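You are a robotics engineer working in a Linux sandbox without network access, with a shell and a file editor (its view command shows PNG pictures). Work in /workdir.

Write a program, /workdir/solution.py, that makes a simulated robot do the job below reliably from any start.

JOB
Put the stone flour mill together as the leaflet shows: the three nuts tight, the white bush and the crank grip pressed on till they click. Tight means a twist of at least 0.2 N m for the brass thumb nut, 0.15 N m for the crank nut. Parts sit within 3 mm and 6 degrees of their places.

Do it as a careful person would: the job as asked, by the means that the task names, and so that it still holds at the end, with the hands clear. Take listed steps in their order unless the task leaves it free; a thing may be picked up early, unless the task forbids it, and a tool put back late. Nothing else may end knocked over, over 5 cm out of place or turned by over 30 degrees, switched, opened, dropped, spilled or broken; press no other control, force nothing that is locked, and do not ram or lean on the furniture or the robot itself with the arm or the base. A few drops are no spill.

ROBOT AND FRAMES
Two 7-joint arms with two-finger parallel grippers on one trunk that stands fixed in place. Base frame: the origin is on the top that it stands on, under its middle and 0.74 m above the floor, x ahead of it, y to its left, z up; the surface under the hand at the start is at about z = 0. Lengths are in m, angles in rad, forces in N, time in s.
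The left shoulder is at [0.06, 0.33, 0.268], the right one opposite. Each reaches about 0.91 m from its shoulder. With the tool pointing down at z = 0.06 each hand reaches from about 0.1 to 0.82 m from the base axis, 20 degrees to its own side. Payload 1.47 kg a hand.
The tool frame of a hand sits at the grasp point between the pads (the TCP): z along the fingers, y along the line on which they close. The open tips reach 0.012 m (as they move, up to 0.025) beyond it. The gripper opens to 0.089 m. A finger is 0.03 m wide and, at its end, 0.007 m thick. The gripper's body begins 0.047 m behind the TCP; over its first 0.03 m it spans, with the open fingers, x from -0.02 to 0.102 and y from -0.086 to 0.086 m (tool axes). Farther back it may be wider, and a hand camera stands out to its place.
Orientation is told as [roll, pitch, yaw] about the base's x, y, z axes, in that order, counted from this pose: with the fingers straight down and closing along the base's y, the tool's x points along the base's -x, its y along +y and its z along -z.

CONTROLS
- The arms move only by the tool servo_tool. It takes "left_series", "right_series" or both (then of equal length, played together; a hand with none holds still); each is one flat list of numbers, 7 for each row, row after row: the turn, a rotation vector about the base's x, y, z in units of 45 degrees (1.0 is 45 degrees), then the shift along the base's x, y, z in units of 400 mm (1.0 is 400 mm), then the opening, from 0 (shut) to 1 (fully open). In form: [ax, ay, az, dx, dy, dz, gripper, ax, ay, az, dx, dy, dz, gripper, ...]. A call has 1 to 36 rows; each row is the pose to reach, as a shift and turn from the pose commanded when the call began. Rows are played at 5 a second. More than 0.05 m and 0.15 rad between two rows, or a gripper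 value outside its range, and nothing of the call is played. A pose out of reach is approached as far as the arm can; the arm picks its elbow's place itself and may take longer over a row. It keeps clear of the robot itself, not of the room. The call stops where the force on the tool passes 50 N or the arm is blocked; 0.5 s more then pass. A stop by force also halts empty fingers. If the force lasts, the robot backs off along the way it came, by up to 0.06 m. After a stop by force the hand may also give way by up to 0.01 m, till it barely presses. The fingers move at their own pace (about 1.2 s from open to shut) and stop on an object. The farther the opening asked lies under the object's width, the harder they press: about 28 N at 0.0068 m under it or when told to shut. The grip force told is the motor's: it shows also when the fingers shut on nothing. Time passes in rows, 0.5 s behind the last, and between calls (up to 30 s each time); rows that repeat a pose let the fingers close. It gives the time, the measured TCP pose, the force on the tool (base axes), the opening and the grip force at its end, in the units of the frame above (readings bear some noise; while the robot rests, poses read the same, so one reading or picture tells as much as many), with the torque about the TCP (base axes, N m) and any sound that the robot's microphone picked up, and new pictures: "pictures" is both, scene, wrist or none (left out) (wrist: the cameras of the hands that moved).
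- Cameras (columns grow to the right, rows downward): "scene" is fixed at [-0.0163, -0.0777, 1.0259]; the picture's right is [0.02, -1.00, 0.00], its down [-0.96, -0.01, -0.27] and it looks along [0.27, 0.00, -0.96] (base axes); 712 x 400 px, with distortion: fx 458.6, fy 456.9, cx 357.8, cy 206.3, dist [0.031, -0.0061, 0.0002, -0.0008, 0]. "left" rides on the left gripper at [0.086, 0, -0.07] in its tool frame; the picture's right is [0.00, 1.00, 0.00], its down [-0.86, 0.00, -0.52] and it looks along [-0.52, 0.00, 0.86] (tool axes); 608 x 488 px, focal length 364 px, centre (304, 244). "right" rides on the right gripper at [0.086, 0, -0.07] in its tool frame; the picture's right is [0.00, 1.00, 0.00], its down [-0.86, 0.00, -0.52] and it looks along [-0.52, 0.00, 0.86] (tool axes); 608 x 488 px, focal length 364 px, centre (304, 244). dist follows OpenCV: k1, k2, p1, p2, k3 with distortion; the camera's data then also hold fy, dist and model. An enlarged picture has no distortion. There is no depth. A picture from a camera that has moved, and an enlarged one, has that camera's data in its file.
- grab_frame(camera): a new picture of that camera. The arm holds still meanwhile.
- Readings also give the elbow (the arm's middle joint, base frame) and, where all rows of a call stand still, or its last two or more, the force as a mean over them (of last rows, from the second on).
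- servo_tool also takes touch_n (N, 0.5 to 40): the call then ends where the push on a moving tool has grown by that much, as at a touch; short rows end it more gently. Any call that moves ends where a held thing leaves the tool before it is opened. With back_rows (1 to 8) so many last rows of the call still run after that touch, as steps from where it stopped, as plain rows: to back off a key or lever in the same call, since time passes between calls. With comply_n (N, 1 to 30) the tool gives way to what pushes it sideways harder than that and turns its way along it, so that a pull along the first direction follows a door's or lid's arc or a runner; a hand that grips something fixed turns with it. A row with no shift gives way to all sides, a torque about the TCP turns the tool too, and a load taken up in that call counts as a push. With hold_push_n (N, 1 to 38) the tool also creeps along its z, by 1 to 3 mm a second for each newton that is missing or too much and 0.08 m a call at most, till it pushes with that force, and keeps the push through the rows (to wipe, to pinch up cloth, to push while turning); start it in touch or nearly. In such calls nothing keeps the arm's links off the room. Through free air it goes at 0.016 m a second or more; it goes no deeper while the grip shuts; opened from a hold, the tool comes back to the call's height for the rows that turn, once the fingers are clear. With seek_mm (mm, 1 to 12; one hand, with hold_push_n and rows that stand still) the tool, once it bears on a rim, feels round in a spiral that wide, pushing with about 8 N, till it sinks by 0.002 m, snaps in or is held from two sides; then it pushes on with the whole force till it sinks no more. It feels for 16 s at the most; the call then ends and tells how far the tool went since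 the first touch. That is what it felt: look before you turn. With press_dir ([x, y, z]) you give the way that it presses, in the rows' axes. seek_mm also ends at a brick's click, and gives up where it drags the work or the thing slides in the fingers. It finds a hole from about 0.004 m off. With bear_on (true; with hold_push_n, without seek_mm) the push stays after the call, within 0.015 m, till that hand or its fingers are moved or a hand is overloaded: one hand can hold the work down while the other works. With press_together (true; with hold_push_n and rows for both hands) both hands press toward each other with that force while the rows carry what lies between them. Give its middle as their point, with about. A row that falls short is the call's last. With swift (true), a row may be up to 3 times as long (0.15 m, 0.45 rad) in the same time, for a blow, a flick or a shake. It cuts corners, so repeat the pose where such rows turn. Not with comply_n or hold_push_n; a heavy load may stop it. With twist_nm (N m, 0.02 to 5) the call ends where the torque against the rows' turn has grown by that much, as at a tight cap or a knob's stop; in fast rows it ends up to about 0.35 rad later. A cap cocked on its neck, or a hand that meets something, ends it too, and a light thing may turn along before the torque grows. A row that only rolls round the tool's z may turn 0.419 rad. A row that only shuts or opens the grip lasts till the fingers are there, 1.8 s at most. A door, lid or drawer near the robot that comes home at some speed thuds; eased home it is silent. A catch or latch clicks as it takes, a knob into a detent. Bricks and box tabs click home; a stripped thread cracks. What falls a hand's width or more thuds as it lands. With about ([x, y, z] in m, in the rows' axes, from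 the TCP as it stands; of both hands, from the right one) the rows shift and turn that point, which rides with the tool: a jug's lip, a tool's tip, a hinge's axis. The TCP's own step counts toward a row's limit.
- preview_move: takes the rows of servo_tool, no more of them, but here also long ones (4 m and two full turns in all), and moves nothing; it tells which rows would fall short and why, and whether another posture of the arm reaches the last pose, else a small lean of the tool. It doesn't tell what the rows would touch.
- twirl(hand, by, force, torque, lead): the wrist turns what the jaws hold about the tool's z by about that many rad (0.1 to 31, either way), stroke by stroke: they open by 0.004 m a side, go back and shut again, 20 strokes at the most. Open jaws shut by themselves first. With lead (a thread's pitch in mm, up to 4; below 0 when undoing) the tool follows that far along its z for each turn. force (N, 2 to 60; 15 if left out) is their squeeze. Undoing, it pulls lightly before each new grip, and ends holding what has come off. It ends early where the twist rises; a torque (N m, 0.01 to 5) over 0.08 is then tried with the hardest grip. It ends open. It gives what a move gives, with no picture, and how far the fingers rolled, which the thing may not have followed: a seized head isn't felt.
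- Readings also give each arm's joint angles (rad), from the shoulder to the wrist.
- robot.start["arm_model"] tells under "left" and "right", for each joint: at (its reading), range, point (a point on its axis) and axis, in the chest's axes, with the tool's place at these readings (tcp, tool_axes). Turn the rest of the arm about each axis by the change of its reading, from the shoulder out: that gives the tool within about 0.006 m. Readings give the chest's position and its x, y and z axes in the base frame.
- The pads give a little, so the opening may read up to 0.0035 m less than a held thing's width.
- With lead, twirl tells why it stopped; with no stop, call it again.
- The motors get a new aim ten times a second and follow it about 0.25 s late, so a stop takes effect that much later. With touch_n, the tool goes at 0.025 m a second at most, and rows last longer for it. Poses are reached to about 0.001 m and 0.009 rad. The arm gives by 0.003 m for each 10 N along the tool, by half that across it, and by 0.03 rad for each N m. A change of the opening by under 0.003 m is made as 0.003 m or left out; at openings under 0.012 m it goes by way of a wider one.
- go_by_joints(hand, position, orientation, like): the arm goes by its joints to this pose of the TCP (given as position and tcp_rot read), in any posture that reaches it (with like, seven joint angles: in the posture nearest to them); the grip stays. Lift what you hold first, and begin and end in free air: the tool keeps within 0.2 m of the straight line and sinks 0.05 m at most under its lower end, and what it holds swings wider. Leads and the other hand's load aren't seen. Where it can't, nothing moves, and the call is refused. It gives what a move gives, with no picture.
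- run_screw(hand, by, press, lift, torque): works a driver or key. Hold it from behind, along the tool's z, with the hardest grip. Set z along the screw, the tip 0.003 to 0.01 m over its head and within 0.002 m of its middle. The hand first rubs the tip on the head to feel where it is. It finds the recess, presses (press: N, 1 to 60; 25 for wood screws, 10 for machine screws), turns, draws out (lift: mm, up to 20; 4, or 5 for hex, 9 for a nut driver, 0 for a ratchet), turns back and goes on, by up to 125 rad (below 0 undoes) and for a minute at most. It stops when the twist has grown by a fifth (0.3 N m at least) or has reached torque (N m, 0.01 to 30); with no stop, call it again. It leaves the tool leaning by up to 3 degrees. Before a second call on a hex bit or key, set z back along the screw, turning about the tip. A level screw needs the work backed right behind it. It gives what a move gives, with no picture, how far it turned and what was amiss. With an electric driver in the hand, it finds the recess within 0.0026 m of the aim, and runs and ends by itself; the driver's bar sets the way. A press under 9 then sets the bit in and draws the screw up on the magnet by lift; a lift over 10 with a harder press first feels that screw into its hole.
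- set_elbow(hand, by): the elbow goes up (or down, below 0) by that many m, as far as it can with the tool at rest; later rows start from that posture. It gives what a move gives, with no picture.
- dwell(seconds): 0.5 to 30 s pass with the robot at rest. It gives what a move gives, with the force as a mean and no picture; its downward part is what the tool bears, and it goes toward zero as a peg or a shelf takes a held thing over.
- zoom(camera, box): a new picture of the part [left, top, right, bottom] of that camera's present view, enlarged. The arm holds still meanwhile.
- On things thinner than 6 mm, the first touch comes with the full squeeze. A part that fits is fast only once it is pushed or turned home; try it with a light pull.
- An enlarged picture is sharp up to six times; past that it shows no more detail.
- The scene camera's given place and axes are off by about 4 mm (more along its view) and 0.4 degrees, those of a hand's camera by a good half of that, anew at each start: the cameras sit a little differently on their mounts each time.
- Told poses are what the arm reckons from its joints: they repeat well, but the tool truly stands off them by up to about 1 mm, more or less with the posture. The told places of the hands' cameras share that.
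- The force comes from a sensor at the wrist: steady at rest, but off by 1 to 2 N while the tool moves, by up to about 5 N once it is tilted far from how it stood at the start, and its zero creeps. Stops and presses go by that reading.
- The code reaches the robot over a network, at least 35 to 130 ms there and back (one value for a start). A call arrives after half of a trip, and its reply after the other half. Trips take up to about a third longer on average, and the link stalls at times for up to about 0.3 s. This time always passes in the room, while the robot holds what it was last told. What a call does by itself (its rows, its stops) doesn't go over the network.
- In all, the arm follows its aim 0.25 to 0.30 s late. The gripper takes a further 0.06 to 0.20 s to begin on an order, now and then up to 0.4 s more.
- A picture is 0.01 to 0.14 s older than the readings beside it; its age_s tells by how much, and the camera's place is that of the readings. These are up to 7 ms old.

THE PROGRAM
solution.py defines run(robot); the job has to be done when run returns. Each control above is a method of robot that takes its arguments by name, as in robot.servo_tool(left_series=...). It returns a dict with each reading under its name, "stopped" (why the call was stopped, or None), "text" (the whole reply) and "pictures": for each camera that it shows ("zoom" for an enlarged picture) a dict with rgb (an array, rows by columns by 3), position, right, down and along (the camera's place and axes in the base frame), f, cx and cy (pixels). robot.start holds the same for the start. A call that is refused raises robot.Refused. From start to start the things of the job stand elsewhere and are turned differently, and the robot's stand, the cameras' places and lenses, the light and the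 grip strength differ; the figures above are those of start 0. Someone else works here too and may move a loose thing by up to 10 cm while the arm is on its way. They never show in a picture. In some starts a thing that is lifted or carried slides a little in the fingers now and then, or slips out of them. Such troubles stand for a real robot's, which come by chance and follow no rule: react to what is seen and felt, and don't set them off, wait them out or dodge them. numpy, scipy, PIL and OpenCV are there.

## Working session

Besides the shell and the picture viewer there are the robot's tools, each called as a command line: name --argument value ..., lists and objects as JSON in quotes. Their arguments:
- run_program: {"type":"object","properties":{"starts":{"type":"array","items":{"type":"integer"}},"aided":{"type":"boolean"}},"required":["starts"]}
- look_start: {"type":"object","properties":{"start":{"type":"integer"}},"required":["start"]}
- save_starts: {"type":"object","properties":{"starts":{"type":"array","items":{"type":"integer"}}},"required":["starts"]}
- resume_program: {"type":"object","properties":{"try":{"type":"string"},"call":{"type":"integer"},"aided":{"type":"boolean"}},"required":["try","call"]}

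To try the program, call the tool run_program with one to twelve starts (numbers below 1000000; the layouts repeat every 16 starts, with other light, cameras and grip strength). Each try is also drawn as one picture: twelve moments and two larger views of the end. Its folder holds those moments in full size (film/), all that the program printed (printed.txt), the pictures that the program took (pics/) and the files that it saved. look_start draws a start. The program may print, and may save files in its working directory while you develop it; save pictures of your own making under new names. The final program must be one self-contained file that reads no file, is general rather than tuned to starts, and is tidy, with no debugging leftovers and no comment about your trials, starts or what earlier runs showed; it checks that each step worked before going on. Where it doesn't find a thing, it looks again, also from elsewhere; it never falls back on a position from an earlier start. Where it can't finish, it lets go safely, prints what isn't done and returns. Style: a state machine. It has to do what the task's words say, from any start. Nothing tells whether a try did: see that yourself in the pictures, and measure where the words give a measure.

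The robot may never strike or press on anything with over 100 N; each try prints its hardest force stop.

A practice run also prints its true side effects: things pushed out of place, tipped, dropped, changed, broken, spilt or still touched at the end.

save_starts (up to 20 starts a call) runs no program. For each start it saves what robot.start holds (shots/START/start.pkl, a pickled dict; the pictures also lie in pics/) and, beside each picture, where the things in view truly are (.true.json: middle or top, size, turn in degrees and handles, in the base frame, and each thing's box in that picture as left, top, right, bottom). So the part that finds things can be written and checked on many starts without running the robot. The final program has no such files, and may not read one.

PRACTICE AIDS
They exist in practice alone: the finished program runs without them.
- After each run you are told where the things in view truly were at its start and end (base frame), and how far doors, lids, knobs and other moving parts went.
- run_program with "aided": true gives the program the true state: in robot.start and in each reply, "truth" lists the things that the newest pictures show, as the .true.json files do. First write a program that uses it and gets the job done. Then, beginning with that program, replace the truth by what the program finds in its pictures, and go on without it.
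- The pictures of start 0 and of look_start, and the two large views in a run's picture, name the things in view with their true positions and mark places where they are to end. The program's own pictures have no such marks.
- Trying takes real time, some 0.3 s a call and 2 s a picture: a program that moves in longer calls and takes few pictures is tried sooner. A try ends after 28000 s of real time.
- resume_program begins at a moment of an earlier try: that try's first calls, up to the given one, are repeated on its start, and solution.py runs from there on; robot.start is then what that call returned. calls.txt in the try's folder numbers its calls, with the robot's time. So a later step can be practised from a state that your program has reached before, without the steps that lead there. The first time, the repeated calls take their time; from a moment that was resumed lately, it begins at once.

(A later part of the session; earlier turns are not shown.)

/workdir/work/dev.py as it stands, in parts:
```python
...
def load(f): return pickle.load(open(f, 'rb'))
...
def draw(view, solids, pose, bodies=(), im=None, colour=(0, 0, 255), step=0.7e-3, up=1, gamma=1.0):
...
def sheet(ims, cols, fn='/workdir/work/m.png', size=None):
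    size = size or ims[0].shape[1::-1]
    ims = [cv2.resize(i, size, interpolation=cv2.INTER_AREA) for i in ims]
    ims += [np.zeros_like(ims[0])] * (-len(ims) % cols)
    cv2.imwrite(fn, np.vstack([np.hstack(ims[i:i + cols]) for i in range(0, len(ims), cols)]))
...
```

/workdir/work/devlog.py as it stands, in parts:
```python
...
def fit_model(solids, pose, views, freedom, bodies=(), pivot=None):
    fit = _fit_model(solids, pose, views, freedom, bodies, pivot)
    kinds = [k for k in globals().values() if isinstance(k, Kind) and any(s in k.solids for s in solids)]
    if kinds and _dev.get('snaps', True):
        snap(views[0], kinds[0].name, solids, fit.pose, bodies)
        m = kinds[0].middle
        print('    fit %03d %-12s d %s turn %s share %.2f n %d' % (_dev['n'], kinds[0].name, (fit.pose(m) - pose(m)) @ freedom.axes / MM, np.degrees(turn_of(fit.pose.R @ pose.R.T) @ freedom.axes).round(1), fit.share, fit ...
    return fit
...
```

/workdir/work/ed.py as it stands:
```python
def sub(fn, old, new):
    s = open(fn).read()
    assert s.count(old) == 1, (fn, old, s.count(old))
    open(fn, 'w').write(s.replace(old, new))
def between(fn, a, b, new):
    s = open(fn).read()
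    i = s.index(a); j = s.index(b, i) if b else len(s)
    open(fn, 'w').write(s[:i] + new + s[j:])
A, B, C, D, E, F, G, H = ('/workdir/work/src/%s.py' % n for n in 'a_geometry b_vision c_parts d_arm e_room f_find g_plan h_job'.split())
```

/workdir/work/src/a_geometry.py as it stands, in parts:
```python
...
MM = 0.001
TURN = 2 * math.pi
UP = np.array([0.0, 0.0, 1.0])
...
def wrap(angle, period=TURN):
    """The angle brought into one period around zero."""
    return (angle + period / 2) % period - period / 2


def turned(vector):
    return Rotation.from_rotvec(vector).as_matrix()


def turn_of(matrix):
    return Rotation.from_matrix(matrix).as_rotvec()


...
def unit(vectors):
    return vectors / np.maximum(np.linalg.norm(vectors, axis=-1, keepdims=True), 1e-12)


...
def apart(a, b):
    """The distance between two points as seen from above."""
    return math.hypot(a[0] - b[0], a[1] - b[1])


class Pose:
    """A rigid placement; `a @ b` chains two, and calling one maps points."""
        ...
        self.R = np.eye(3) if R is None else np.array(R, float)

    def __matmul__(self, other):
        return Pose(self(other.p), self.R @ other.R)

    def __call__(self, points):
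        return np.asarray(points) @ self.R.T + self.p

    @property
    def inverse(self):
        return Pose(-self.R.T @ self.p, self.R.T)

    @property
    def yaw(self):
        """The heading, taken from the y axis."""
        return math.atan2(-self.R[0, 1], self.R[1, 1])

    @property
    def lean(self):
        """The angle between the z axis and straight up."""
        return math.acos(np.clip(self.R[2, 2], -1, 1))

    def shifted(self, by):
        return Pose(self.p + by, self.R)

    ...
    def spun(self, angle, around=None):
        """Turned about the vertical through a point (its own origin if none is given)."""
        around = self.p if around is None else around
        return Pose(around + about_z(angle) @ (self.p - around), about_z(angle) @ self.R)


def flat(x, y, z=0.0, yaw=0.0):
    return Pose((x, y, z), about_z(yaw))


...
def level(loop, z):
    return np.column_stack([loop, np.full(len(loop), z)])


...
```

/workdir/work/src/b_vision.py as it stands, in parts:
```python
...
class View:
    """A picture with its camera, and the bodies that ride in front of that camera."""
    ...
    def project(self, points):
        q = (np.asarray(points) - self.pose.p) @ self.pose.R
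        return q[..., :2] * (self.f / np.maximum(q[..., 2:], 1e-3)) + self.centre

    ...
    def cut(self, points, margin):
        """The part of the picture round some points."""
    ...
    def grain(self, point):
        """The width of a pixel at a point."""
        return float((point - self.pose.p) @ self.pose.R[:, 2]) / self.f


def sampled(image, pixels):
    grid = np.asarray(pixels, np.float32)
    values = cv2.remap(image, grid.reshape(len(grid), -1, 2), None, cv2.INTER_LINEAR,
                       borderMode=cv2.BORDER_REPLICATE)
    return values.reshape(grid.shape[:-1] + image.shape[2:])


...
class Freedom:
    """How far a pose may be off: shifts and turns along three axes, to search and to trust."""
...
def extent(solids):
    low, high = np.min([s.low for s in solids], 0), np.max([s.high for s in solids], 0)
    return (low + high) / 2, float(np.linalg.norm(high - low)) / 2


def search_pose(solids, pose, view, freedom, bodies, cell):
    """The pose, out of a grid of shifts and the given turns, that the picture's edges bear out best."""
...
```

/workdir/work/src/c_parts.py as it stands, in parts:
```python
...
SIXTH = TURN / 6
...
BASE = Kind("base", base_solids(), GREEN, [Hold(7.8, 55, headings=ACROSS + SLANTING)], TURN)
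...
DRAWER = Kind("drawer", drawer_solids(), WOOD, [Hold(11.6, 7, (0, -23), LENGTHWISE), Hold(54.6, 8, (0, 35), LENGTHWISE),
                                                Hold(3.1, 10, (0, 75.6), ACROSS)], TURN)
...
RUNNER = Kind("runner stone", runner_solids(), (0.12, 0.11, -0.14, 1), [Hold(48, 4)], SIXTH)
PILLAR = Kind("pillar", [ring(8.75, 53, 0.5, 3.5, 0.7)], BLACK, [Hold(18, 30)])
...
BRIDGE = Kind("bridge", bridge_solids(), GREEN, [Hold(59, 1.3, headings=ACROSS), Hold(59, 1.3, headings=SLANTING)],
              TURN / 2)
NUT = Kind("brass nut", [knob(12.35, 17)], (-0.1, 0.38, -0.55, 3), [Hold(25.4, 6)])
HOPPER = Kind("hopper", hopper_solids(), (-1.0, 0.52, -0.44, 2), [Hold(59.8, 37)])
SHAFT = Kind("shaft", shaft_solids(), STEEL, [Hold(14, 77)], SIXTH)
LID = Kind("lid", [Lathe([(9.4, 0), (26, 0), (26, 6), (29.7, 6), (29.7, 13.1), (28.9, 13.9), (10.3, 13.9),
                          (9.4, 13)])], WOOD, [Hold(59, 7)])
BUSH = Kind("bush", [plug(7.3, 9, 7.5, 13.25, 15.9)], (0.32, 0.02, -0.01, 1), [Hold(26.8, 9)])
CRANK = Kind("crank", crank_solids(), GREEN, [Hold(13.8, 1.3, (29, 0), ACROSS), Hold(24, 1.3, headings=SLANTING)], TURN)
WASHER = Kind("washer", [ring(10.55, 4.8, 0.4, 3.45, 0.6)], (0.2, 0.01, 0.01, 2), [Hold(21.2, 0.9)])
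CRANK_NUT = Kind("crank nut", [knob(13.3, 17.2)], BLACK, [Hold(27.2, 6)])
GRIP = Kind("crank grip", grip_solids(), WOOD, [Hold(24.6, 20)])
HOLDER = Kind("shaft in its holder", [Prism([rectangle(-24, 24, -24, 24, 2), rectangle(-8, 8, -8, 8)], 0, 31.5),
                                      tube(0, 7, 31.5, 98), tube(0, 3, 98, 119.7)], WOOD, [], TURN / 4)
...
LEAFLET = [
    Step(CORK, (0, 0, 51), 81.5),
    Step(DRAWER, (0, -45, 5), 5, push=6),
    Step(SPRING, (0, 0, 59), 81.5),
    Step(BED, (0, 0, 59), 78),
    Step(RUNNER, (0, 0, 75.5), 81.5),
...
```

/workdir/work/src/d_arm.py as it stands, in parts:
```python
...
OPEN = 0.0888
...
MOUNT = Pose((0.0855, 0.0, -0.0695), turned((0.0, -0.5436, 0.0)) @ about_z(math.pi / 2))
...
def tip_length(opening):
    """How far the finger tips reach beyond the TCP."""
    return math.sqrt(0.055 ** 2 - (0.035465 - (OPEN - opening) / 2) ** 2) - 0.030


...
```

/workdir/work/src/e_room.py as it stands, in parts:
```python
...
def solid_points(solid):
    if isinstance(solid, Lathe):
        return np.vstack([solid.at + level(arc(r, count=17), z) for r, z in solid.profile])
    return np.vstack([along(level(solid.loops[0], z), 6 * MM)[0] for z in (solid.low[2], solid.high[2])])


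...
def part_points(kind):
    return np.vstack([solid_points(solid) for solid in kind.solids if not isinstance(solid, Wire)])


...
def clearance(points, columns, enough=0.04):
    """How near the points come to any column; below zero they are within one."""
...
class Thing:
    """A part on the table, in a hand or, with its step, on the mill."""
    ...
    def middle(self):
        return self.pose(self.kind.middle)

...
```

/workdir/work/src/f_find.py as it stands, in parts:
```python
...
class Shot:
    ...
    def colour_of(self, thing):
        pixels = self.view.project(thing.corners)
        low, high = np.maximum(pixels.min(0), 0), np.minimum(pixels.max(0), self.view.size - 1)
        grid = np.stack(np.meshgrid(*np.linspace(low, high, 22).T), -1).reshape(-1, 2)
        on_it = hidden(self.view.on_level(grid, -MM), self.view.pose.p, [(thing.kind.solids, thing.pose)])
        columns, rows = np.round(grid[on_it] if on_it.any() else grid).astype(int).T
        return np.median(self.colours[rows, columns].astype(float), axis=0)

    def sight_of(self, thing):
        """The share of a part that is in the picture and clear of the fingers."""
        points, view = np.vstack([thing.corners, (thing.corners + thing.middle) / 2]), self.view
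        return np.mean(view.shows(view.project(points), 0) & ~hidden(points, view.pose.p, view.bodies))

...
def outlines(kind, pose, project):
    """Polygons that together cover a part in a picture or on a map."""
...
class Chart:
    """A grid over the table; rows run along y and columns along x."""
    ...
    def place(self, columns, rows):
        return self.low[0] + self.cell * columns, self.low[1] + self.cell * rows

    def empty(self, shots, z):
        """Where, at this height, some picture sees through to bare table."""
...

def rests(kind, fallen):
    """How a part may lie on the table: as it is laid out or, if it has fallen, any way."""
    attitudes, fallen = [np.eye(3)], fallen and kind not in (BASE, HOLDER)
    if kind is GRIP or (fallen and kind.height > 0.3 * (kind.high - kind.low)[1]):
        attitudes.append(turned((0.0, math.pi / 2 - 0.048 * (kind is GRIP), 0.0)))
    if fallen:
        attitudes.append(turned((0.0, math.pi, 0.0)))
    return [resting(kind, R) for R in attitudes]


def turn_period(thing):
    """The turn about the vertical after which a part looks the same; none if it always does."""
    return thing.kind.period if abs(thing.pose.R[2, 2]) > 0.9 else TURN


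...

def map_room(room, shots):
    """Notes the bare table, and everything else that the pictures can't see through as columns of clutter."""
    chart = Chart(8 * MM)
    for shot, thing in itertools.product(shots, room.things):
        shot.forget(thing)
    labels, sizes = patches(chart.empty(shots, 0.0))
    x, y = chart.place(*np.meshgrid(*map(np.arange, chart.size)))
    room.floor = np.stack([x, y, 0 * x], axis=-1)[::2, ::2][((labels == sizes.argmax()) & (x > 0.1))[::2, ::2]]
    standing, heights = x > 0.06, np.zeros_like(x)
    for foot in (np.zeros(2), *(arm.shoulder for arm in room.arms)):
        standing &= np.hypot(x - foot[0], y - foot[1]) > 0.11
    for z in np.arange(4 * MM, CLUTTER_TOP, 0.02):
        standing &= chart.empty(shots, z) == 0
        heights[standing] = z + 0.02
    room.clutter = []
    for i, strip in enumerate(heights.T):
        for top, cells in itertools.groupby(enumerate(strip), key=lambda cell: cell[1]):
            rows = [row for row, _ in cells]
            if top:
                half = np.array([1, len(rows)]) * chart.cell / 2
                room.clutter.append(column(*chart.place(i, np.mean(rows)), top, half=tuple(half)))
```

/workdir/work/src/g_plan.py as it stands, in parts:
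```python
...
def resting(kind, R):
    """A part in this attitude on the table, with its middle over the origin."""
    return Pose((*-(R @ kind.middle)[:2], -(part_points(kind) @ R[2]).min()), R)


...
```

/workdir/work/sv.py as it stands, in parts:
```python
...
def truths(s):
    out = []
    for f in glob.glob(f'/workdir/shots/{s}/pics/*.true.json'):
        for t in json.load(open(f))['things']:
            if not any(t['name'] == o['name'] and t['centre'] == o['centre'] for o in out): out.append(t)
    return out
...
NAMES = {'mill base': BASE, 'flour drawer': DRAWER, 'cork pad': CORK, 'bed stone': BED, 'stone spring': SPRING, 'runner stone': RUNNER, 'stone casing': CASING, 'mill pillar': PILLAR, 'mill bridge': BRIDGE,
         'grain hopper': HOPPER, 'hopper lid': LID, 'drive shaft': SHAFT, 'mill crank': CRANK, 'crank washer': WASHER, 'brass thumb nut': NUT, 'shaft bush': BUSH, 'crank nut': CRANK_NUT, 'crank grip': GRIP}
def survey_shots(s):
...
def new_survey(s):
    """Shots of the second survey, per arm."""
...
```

View /workdir/work/m.png

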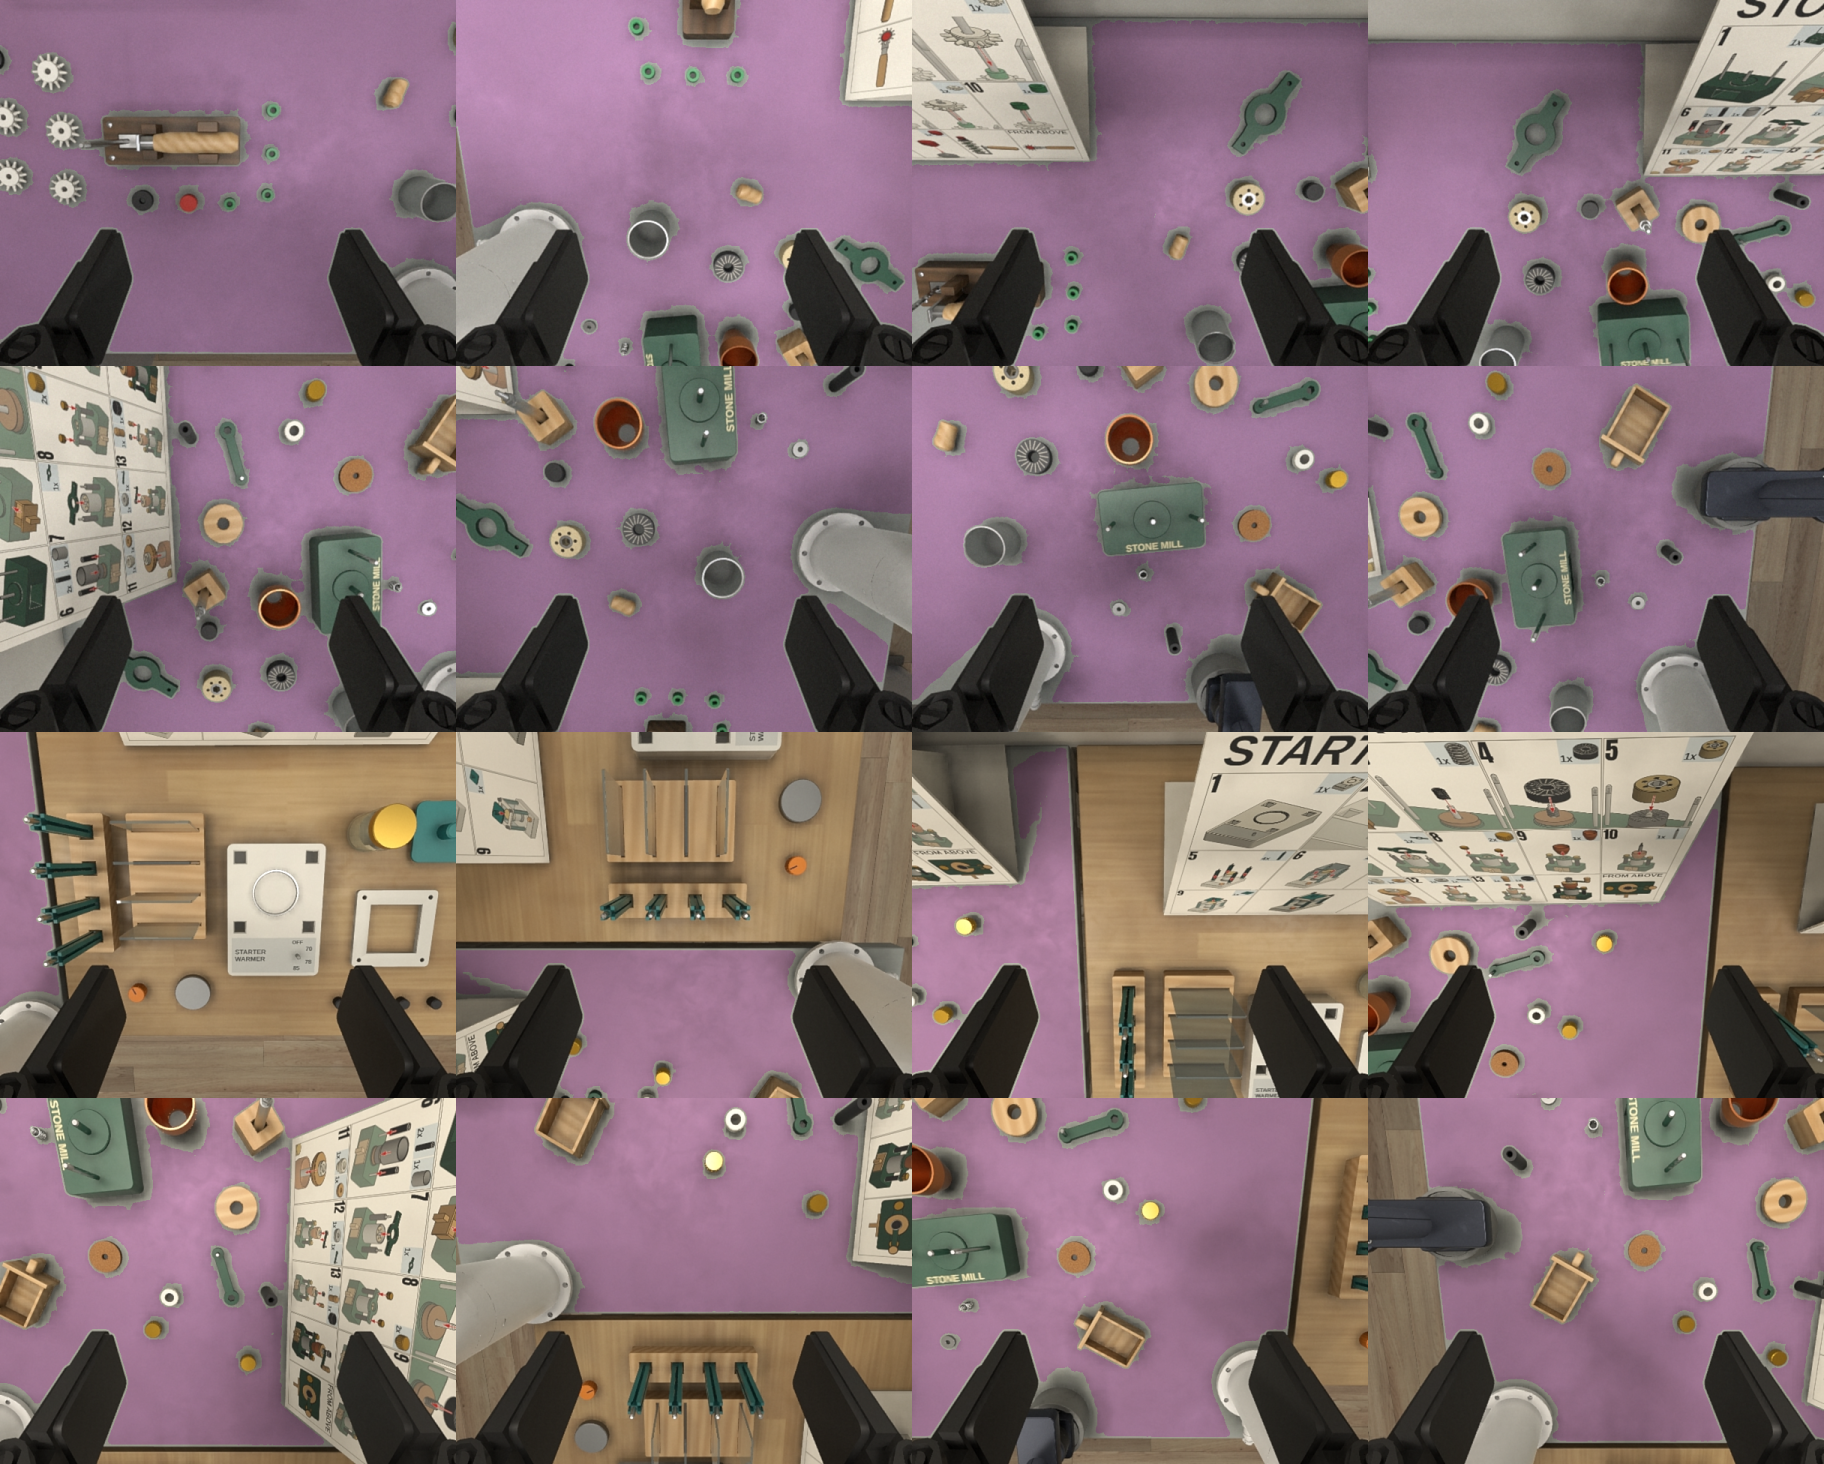

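```bash
cd /workdir/work; cat > t7.py <<'EOF'
from sv import *
import sys
NAMES['drive shaft'] = HOLDER
def cands(kind, rest, filled, chart, count, c=2.5, r0=6, r1=14):
    period = turn_period(Thing(kind, rest))
    half = int((extent(kind.solids)[1] + 0.022) / chart.cell)
    yaws = np.arange(0, period - 0.01, TURN / 24) if period > SIXTH else [0.0]
    scores = []
    for yaw in yaws:
        shape = np.zeros((2 * half + 1,) * 2, np.uint8)
        for outline in outlines(kind, flat(0, 0, 0, yaw) @ rest, lambda points: points[:, :2] / chart.cell + half):
            cv2.fillPoly(shape, [outline], 1)
        outside = cv2.distanceTransform(1 - shape, cv2.DIST_L2, 3) * chart.cell
        core, rim = outside <= c * MM, (outside > r0 * MM) & (outside < r1 * MM)
        scores.append(cv2.filter2D(filled, -1, (core / core.sum() - rim / rim.sum()).astype(np.float32)))
    which, score = np.argmax(scores, axis=0), np.max(scores, axis=0)
    for _ in range(count):
        _, peak, _, (column, row) = cv2.minMaxLoc(score)
        cv2.circle(score, (column, row), int(0.016 / chart.cell), 0.0, -1)
        yield peak, flat(*chart.place(column, row), 0, yaws[which[row, column]]) @ rest
chart = Chart(2 * MM)
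for s in map(int, sys.argv[1].split(',')):
    shots = sum(new_survey(s), []); T = truths(s); out = []
    for kind, zs in ((HOLDER, (0.016, 0.026, 0.036)), (DRAWER, (0.012, 0.02, 0.028))):
        tt = [t for t in T if NAMES.get(t['name']) is kind]
        for z in zs:
            filled = 1 - chart.empty(shots, z).astype(np.float32)
            res = '-' * 16
            for i, (peak, pose) in enumerate(cands(kind, rests(kind, False)[0], filled, chart, 40)):
                d = min(apart(t['centre'], pose(kind.middle)) for t in tt) if tt else 1
                if d < 0.025: res = '#%2d %.2f %2.0fmm %3.0f' % (i, peak, d / MM, np.degrees(wrap(pose.yaw - math.radians(tt[0]['yaw']), kind.period))); break
            out.append(res)
    print('%2d' % s, ' | '.join(out), flush=True)
EOF
(python3 t7.py 0,1,2,3,4,5,6,7 > a.txt & python3 t7.py 8,9,10,11,12,13,14,15 > b.txt; wait); cat a.txt b.txt
```

```text
 0 # 0 0.99  1mm   0 | # 0 0.96  1mm   0 | # 3 0.82  1mm -15 | # 6 0.67  2mm   6 | # 0 0.77  1mm   6 | # 0 0.87  2mm   6
 1 # 1 0.94  3mm   2 | # 1 0.87  1mm   2 | # 3 0.75  3mm   2 | ---------------- | ---------------- | ----------------
 2 # 0 0.98  1mm   6 | # 0 0.96  1mm   6 | # 1 0.81  4mm  21 | # 0 0.86  1mm  -3 | # 0 0.94  1mm  -3 | # 0 0.94  1mm  -3
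 3 # 0 0.98  4mm   4 | # 0 0.98  3mm   4 | # 2 0.82  1mm  19 | # 0 0.94  1mm   2 | # 0 0.99  1mm   2 | # 0 0.95  2mm   2
 4 # 0 0.99  1mm  -4 | # 0 0.98  1mm  -4 | # 2 0.87  2mm  11 | # 0 0.82  3mm  -2 | # 0 0.93  1mm  -2 | # 0 0.98  1mm  -2
 5 # 0 0.99  3mm  -3 | # 0 0.96  3mm  -3 | # 4 0.82  2mm  -3 | # 0 0.92  1mm  -2 | # 0 0.96  3mm  -2 | # 0 0.96  1mm  -2
 6 # 0 0.92  3mm   3 | # 0 0.97  1mm   3 | # 3 0.76  1mm  33 | # 0 0.78  1mm   5 | # 0 0.92  1mm   5 | # 0 0.94  3mm   5
 7 # 3 0.86  1mm  -8 | # 2 0.86  1mm   7 | # 4 0.76  5mm   7 | # 0 0.69  1mm  -3 | # 0 0.78  2mm  -3 | # 0 0.86  6mm  -3
 8 # 1 0.89  2mm   0 | # 0 0.97  1mm   0 | # 0 0.85  1mm  15 | # 0 0.78  1mm  -6 | # 0 0.88  1mm  -6 | # 0 0.92  3mm  -6
 9 # 0 0.97  1mm  -4 | # 0 0.95  1mm  -4 | # 2 0.84  4mm  11 | # 0 0.88  2mm  -0 | # 0 0.93  2mm  -0 | # 0 0.94  5mm  -0
10 # 0 0.97  1mm   8 | # 0 0.96  2mm   8 | # 2 0.83  4mm  -7 | # 0 0.97  1mm   0 | # 0 0.98  1mm   0 | # 0 0.92  1mm   0
11 # 0 0.97  5mm   3 | # 0 0.97  3mm   3 | # 2 0.86  1mm -12 | # 0 0.88  2mm   6 | # 0 0.93  2mm   6 | # 0 0.94  0mm   6
12 # 0 0.97  3mm  -7 | # 0 0.96  3mm  -7 | # 1 0.85  4mm   8 | # 0 0.78  1mm   2 | # 0 0.91  1mm   2 | # 0 0.92  3mm   2
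13 # 0 0.98  1mm  -9 | # 0 0.94  1mm  -9 | # 2 0.83  2mm  -9 | # 0 0.83  1mm   5 | # 0 0.87  3mm   5 | # 0 0.91  5mm   5
14 # 0 0.94  3mm   1 | # 0 0.94  1mm   1 | # 2 0.84  2mm   1 | # 0 0.79  3mm   7 | # 0 0.89  0mm  -8 | # 0 0.89  0mm   7
15 # 0 0.98  1mm  -6 | # 0 0.95  1mm  -6 | # 2 0.80  1mm  -6 | # 1 0.73  5mm -11 | # 0 0.88  2mm   4 | # 0 0.95  1mm   4
```

```bash
cd /workdir/work; cat > e2.py <<'EOF'
from ed import *
between(F, "def rests(kind, fallen):", "def map_room", '''def guises(kind, fallen):
    """How a part may be met on the table: as it is laid out or, if it has fallen, any way up."""
    on_side, upside_down = turned((0.0, math.pi / 2 - 0.048 * (kind is GRIP), 0.0)), turned((0.0, math.pi, 0.0))
    attitudes = [np.eye(3)] if fallen or kind not in (GRIP, SHAFT) else []
    if kind is GRIP or (fallen and kind is not BASE and kind.height > 0.3 * (kind.high - kind.low)[1]):
        attitudes.append(on_side)
    if fallen and kind in (DRAWER, RUNNER, NUT, HOPPER, LID, BUSH, CRANK_NUT, GRIP):
        attitudes.append(upside_down)
    return [Thing(kind, resting(kind, R)) for R in attitudes] + [Thing(HOLDER, Pose())] * (kind is SHAFT)


def candidates(guise, shots, chart, count):
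    """The places where an island in the bare table has about the outline of a part."""
    kind, body = guise.kind, max(guise.kind.solids, key=lambda solid: np.prod(solid.high - solid.low))
    filled = 1 - chart.empty(shots, 0.8 * guise.pose(solid_points(body))[:, 2].max()).astype(np.float32)
    half = int((extent(kind.solids)[1] + 0.016) / chart.cell)
    poses = [guise.pose.spun(yaw, 0 * UP) for yaw in np.arange(0, guise.period - 0.01, TURN / 24)]
    poses, scores = poses if guise.period > SIXTH else [guise.pose], []
    for pose in poses:
        shape = np.zeros((2 * half + 1,) * 2, np.uint8)
        for outline in outlines(kind, pose, lambda points: points[:, :2] / chart.cell + half):
            cv2.fillPoly(shape, [outline], 1)
        outside = cv2.distanceTransform(1 - shape, cv2.DIST_L2, 3) * chart.cell
        core, rim = outside <= 2.5 * MM, (outside > 6 * MM) & (outside < 14 * MM)
        scores.append(cv2.filter2D(filled, -1, (core / core.sum() - rim / rim.sum()).astype(np.float32)))
    which, score = np.argmax(scores, axis=0), np.max(scores, axis=0)
    for _ in range(count):
        _, peak, _, (column, row) = cv2.minMaxLoc(score)
        if peak < 0.3:
            break
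        cv2.circle(score, (column, row), int(0.016 / chart.cell), 0.0, -1)
        yield peak, Thing(kind, poses[which[row, column]].shifted((*chart.place(column, row), 0)))


def likeness(thing, shots):
    """Sets a candidate's place right, and tells how well the nearest pictures bear out its edges and colour."""
    kind = thing.kind
    shots = sorted((shot for shot in shots if shot.sight_of(thing) > 0.4),
                   key=lambda shot: np.linalg.norm(thing.middle - shot.view.pose.p) - shot.sight_of(thing))[:4]

    def off_colour():
        misses = [np.linalg.norm((shot.colour_of(thing) - kind.colour) / kind.shades) for shot in shots]
        return np.percentile(misses, 25) if shots else math.inf

    if off_colour() > 4:
        return 0.0
    turns = np.radians(range(-12, 13, 3) if thing.period > SIXTH else (0,))
    spread = (5 * MM, 5 * MM, 0, 0, 0, 0.1 * (len(turns) > 1))
    freedom = Freedom((9 * MM, 9 * MM, 0), spread, [(0, 0, turn) for turn in turns])
    views = [shot.view.cut(thing.corners, 0.02) for shot in shots]
    poses = [search_pose(kind.solids, thing.pose, view, freedom, (), view.grain(thing.pose.p)) for view in views]
    middles = np.array([pose(kind.middle) for pose in poses])
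    scatter = np.linalg.norm(middles - np.median(middles, axis=0), axis=1)
    fit = fit_model(kind.solids, poses[scatter.argmin()], views, Freedom((0, 0, 0), spread))
    thing.pose = fit.pose
    thing.dbg = (fit.share, off_colour(), np.median(scatter) / MM, len(shots))
    return fit.share - 0.15 * max(off_colour() - 1, 0) - 0.02 * np.median(scatter) / MM - 0.15 / len(views)


def overlap(a, b):
    points = [np.vstack([thing.pose(part_points(thing.kind)), thing.middle * (1, 1, 0)]) for thing in (a, b)]
    return min(clearance(points[0], b.columns), clearance(points[1], a.columns)) < -4 * MM


def find_parts(wanted, shots, chart, known, fallen):
    """The likeliest place of each wanted part, leaving out what stands where known things do. The kit's parts
    lie together, so what lies far from the rest counts for less."""
    found, things, wanted = [], [], list(wanted)
    for kind in dict.fromkeys(wanted):
        for guise in guises(kind, fallen):
            count = int(8 + 0.2 / extent(kind.solids)[1])
            for shape, thing in candidates(guise, shots, chart, count):
                if not any(overlap(thing, other) for other in known):
                    found.append((likeness(thing, shots) + 0.5 * shape - 0.1 * (thing.pose.lean > 3), kind, thing)); thing.shape = shape; thing.score = found[-1][0]
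    found.sort(key=lambda entry: -entry[0])
    find_parts.found = [(a, c) for a, b, c in found]
    centre = np.median([thing.middle for thing in [*known, *(entry[2] for entry in found[:len(wanted)])]] or [UP], axis=0)
    for score, kind, thing in sorted(found, key=lambda entry: max(apart(entry[2].middle, centre), 0.45) - entry[0]):
        if score > 0.7 and kind in wanted and not any(overlap(thing, other) for other in things):
            wanted.remove(kind)
            things.append(thing)
    return things


def lettered_way(base, shots):
    """The base's pose or its half turn, whichever has the bright lettering over the drawer's opening."""
    strip = level(np.mgrid[-40:41:2, -41:-28:2].reshape(2, -1).T, 47) * MM

    def brightness(pose):
        return sum(np.mean(sampled(shot.view.rgb, shot.view.project(pose(strip))))
                   for shot in shots if shot.sight_of(base) > 0.9)

    return max((base.pose, base.pose.spun(math.pi)), key=brightness)


def camera_tilts(albums, things):
    """For each camera's album of shots, the small turn about the finger tips that makes them all agree on where
    the parts are. The parts are moved to those places."""
    tips, sightings = MOUNT.inverse((0, 0, tip_length(OPEN))), []
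    freedom = Freedom((5 * MM, 5 * MM, 0), (5 * MM, 5 * MM, 0, 0, 0, 0))
    for (camera, album), (number, thing) in itertools.product(enumerate(albums), enumerate(things)):
        for view in (shot.view for shot in album if shot.sight_of(thing) == 1):
            fit = fit_model(thing.kind.solids, thing.pose, [view.cut(thing.corners, 0.012)], freedom)
            if fit.share > 0.5:
                sightings.append((camera, number, view.pose, view.pose.inverse(fit.pose(thing.kind.middle))))

    def unpack(values):
        turns, shifts = values[:6].reshape(2, 3) * 0.002, level(values[6:].reshape(-1, 2), 0) * 0.01
        return [Pose(tips - turned(turn) @ tips, turned(turn)) for turn in turns], shifts

    def misses(values):
        tilts, shifts = unpack(values)
        middles = [thing.middle + shift for thing, shift in zip(things, shifts)]
        rays = [unit((pose @ tilts[camera]).inverse(middles[number])) - unit(seen)
                for camera, number, pose, seen in sightings]
        return np.concatenate([0.5 * values, np.ravel(rays) / 0.001])

    tilts, shifts = unpack(least_squares(misses, np.zeros(6 + 2 * len(things)), loss="soft_l1", ftol=1e-4).x)
    for thing, shift in zip(things, shifts):
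        thing.pose = thing.pose.shifted(shift)
    return tilts


''')
sub(E, '''    @property
    def columns(self):
        return list(''', '''    @property
    def period(self):
        """The turn about the vertical after which it looks the same; none if it always does."""
        return self.kind.period if abs(self.pose.R[2, 2]) > 0.9 else TURN

    @property
    def columns(self):
        return list(''')
EOF
python3 e2.py; cat > t2.py <<'EOF'
from sv import *
import sys
KIT = [BASE] + [s.kind for s in LEAFLET]; NAMES['drive shaft'] = HOLDER
for s in map(int, sys.argv[1].split(',')):
    albums = new_survey(s); shots = sum(albums, []); T = truths(s); chart = Chart(2 * MM)
    t0 = time.time(); things = find_parts(KIT, shots, chart, [], False); out = []; t1 = time.time()
    def errs(): return [min(apart(t['centre'], th.middle) for t in T if NAMES.get(t['name']) is th.kind) / MM for th in things if th.kind not in (PILLAR, NUT) and any(NAMES.get(t['name']) is th.kind for t in T)]
    e0 = errs(); tilts = camera_tilts(albums, things); e1 = errs()
    base = next(t for t in things if t.kind is BASE); base.pose = lettered_way(base, shots)
    for th in things:
        tt = [t for t in T if NAMES.get(t['name']) is th.kind]
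        d = min([apart(t['centre'], th.middle) for t in tt], default=np.nan) / MM
        dy = abs(np.degrees(wrap(th.pose.yaw - math.radians(tt[0]['yaw']), th.period))) if tt and th.kind in (BASE, DRAWER, CRANK, BRIDGE, HOLDER) else 0
        rivals = [o for _, o in find_parts.found if o.kind is th.kind and not any(overlap(o, x) for x in things)]
        rival = max(rivals, key=lambda o: o.score, default=None)
        others = [o for _, o in find_parts.found if o.kind is not th.kind and overlap(o, th)]
        other = max(others, key=lambda o: o.score, default=None)
        full = len(tt) == max(KIT.count(th.kind), 1)
        if (full and d > 4) or dy > 4 or th.score < 0.92 or (rival and th.score - rival.score < 0.15) or (other and th.score - other.score < 0.1):
            out.append('   %-11s d %4.0f dyaw %.0f score %.2f shape %.2f %s' % (th.kind.name, d, dy, th.score, th.shape, np.round(th.dbg, 2)) + (' rival %.2f sh %.2f %s at %s' % (rival.score, rival.shape, np.round(getattr(rival, 'dbg', 0), 2), rival.middle[:2].round(2)) if rival and th.score - rival.score < 0.15 else '') + (' other %s %.2f' % (other.kind.name, other.score) if other and th.score - other.score < 0.1 else ''))
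    missing = collections.Counter(k.name for k in KIT) - collections.Counter(SHAFT.name if t.kind is HOLDER else t.kind.name for t in things)
    print(s, '%.0fs+%.0fs' % (t1 - t0, time.time() - t1), 'err %.1f -> %.1f' % (np.median(e0), np.median(e1)), 'tilts', *[(turn_of(t.R) * 1000).round(1) for t in tilts], dict(missing), flush=True)
    for o in out: print(o)
    pickle.dump([(t.kind.name, t.pose.p, t.pose.R) for t in things], open(f'cache/found{s}.pkl', 'wb'))
    pickle.dump([(t.p, t.R) for t in tilts], open(f'cache/tilts{s}.pkl', 'wb'))
EOF
(python3 t2.py 0,1,2,3,4,5,6,7 > a.txt 2>&1 & python3 t2.py 8,9,10,11,12,13,14,15 > b.txt 2>&1; wait); cat a.txt b.txt
```

```text
0 16s+4s err 0.8 -> 0.3 tilts [ 2.8 -0.1  0. ] [ 3.9 -1.1 -0. ] {}
   brass nut   d    1 dyaw 0 score 1.19 shape 0.92 [0.79 0.44 1.08 4.  ] rival 1.07 sh 0.93 [0.8  1.81 1.39 4.  ] at [0.23 0.57]
   crank nut   d  nan dyaw 0 score 1.04 shape 0.96 [0.63 0.82 1.4  4.  ] rival 0.90 sh 0.84 [0.62 0.3  5.06 4.  ] at [0.24 0.64]
   bush        d  nan dyaw 0 score 1.03 shape 0.87 [0.66 0.21 1.1  4.  ] rival 0.95 sh 0.60 [0.75 0.72 1.38 2.  ] at [0.37 0.85] other washer 0.94
1 15s+6s err 1.2 -> 0.4 tilts [ 3.5  3.2 -0.7] [-0.   2.8 -1.6] {}
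   crank grip  d  nan dyaw 0 score 0.92 shape 0.80 [0.59 0.48 1.56 4.  ]
2 16s+7s err 1.6 -> 0.7 tilts [ 0.4 -4.1  4. ] [ 2.2  1.7 -1. ] {}
3 14s+4s err 1.2 -> 0.6 tilts [4.1 1.1 0.5] [-3.2  0.6  2.6] {}
   crank grip  d  nan dyaw 0 score 0.91 shape 0.80 [0.58 0.28 1.81 4.  ]
   washer      d  nan dyaw 0 score 0.86 shape 0.65 [0.77 2.17 0.78 4.  ]
4 14s+4s err 0.8 -> 0.5 tilts [-3.9 -1.1 -0.5] [-0.4 -2.2  0.6] {}
   bush        d  nan dyaw 0 score 1.11 shape 0.95 [0.7  0.5  1.38 4.  ] rival 0.97 sh 0.61 [0.78 0.47 2.17 2.  ] at [0.37 0.85]
   crank grip  d  nan dyaw 0 score 0.87 shape 0.76 [0.57 0.57 1.77 4.  ]
5 15s+5s err 2.1 -> 1.0 tilts [-5.2 -1.9 -1.5] [-0.4  0.1  2.2] {'washer': 1, 'crank grip': 1}
6 14s+4s err 1.7 -> 0.6 tilts [-3.2 -1.2  1.5] [-5.1  1.4 -1.3] {}
   brass nut   d  223 dyaw 0 score 1.13 shape 0.94 [0.71 0.5  0.01 3.  ] rival 1.01 sh 1.00 [0.71 1.9  1.53 4.  ] at [0.24 0.32]
   bush        d  nan dyaw 0 score 1.08 shape 0.89 [0.68 0.4  0.56 4.  ] rival 0.93 sh 0.68 [0.65 0.63 1.01 4.  ] at [0.43 0.53]
   crank grip  d  nan dyaw 0 score 0.87 shape 0.75 [0.56 0.31 1.31 4.  ]
7 14s+4s err 0.6 -> 0.6 tilts [-1.2 -2.5  0.9] [ 1.6 -1.   0.7] {}
8 16s+4s err 0.7 -> 0.6 tilts [-0.7  0.1  0.2] [ 5.9 -3.  -4.8] {}
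9 15s+6s err 1.5 -> 1.5 tilts [-0.4 -1.4 -1.3] [ 2.  -4.7 -0.8] {}
   bush        d  nan dyaw 0 score 1.05 shape 0.83 [0.69 0.5  1.24 4.  ] other washer 0.99
10 15s+8s err 1.2 -> 0.3 tilts [4.  0.7 0.4] [ 0.8 -1.7  8.3] {}
11 16s+4s err 0.6 -> 0.5 tilts [ 0.1 -0.4 -0.7] [3.6 0.1 0.2] {}
12 15s+5s err 0.9 -> 0.7 tilts [-0.4  2.7  0.3] [-2.6  3.4 -3.1] {'crank grip': 1}
   brass nut   d    1 dyaw 0 score 1.21 shape 0.98 [0.8  0.42 2.05 4.  ] rival 1.07 sh 1.00 [0.74 1.78 0.6  4.  ] at [0.24 0.53]
   brass nut   d   99 dyaw 0 score 1.20 shape 0.96 [0.79 0.37 1.71 4.  ] rival 1.07 sh 1.00 [0.74 1.78 0.6  4.  ] at [0.24 0.53]
13 19s+4s err 1.2 -> 0.6 tilts [-0.5 -1.5 -7.6] [ 0.8 -1.4 -0.3] {}
   crank nut   d  nan dyaw 0 score 1.20 shape 0.90 [0.8  0.4  0.71 4.  ] rival 1.09 sh 0.59 [0.95 0.21 0.   1.  ] at [0.19 0.75]
14 14s+5s err 0.6 -> 0.8 tilts [ 3.  -0.5  0.1] [-2.   1.4  0.3] {}
   crank       d    4 dyaw 180 score 1.12 shape 0.93 [0.77 0.91 3.64 4.  ]
15 15s+4s err 1.2 -> 0.9 tilts [ 3.   3.1 -1. ] [-1.4 -0.9  1.6] {}
```

```bash
cd /workdir/work; cat > t3.py <<'EOF'
from sv import *
ims = []
for s, at, kind in ((5, (0.325, 0.278), WASHER), (5, (0.335, 0.21), GRIP), (12, (0.405, 0.15), GRIP), (14, (0.156, -0.398), CRANK), (3, (0.204, 0.141), WASHER), (4, (0.6, 0.085), GRIP)):
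    shots = sum(new_survey(s), [])
    best_th = None
    for g in guises(kind, False):
        for i, (shape, th) in enumerate(candidates(g, shots, Chart(2 * MM), 60)):
            if apart(th.middle, at) < 0.03:
                l = likeness(th, shots)
                print(s, kind.name, '#', i, '%.2f' % shape, (th.middle[:2] - at) / MM, '%.2f' % l, np.round(getattr(th, 'dbg', 0), 2), [sh.colour_of(th).round(2) for sh in shots if sh.sight_of(th) > 0.9][:4])
                best_th = best_th or th
    th = best_th or Thing(kind, flat(*at))
    for sh in sorted(shots, key=lambda sh: np.linalg.norm(th.middle - sh.view.pose.p) - sh.sight_of(th))[:3]:
        v = sh.view.cut(th.corners, 0.04); im = draw(v, kind.solids, th.pose, up=3, step=2e-3)
        ims.append(im)
    ims.append(cv2.resize(255 * View({'rgb': np.dstack([sh.bare] * 3), 'f': sh.view.f, 'cx': sh.view.centre[0] + .5, 'cy': sh.view.centre[1] + .5}, sh.view.pose).cut(th.corners, 0.04).rgb, (300, 300)))
sheet(ims, 8, size=(230, 230))
for s in (6, 12): print([t['centre'] for t in truths(s) if t['name'] == 'brass thumb nut'], [p.round(3) for n, p, R in load(f'cache/found{s}.pkl') if n == 'brass nut'])
EOF
python3 t3.py
```

```text
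5 washer # 39 0.50 [ 0.729 -2.345] 0.63 [0.7  0.75 1.68 4.  ] [array([0.38, 0.  , 0.01]), array([-0.01,  0.01,  0.  ]), array([-0.03,  0.01,  0.  ]), array([ 0.43,  0.03, -0.02])]
5 crank grip # 23 0.57 [1.52  0.062] 0.52 [0.57 0.4  0.93 4.  ] [array([-0.01,  0.19, -0.21]), array([ 0.06,  0.19, -0.2 ]), array([-0.01,  0.2 , -0.22]), array([ 0.01,  0.2 , -0.21])]
12 crank grip # 22 0.61 [-1.957  2.818] 0.62 [0.68 0.39 1.29 4.  ] [array([ 0.02,  0.2 , -0.22]), array([-0.02,  0.19, -0.2 ]), array([-0.01,  0.2 , -0.22]), array([-0.03,  0.2 , -0.22])]
14 crank # 0 0.93 [-0.94  -1.363] 0.66 [0.77 0.91 3.64 4.  ] [array([-0.34, -0.07,  0.  ]), array([-0.57, -0.1 ,  0.01]), array([-0.64, -0.11,  0.01])]
14 crank # 1 0.69 [-1.129 -7.085] 0.44 [0.53 0.84 2.44 4.  ] [array([-0.36, -0.07,  0.  ]), array([-0.56, -0.1 ,  0.01]), array([-0.64, -0.11,  0.01])]
14 crank # 2 0.66 [1.158 6.616] 0.59 [0.65 0.82 1.36 4.  ] [array([-0.32, -0.07,  0.  ]), array([-0.56, -0.1 ,  0.01]), array([-0.63, -0.1 ,  0.01])]
3 washer # 18 0.65 [-1.004  1.344] 0.54 [0.77 2.17 0.78 4.  ] [array([-0.15,  0.  ,  0.  ]), array([ 0.07, -0.  ,  0.01]), array([ 0.36, -0.04,  0.05]), array([ 0.34, -0.04,  0.05])]
4 crank grip # 6 0.76 [4.199 2.097] 0.49 [0.57 0.57 1.77 4.  ] [array([-0.08,  0.21, -0.22]), array([-0.18,  0.21, -0.22]), array([ 0.04,  0.17, -0.18]), array([-0.05,  0.21, -0.23])]
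[[0.378, -0.452, 0.009]] [array([ 0.378, -0.452,  0.   ]), array([ 0.156, -0.43 ,  0.   ])]
[[0.14, -0.095, 0.009]] [array([ 0.139, -0.095, -0.   ]), array([ 0.226, -0.144,  0.   ])]
```

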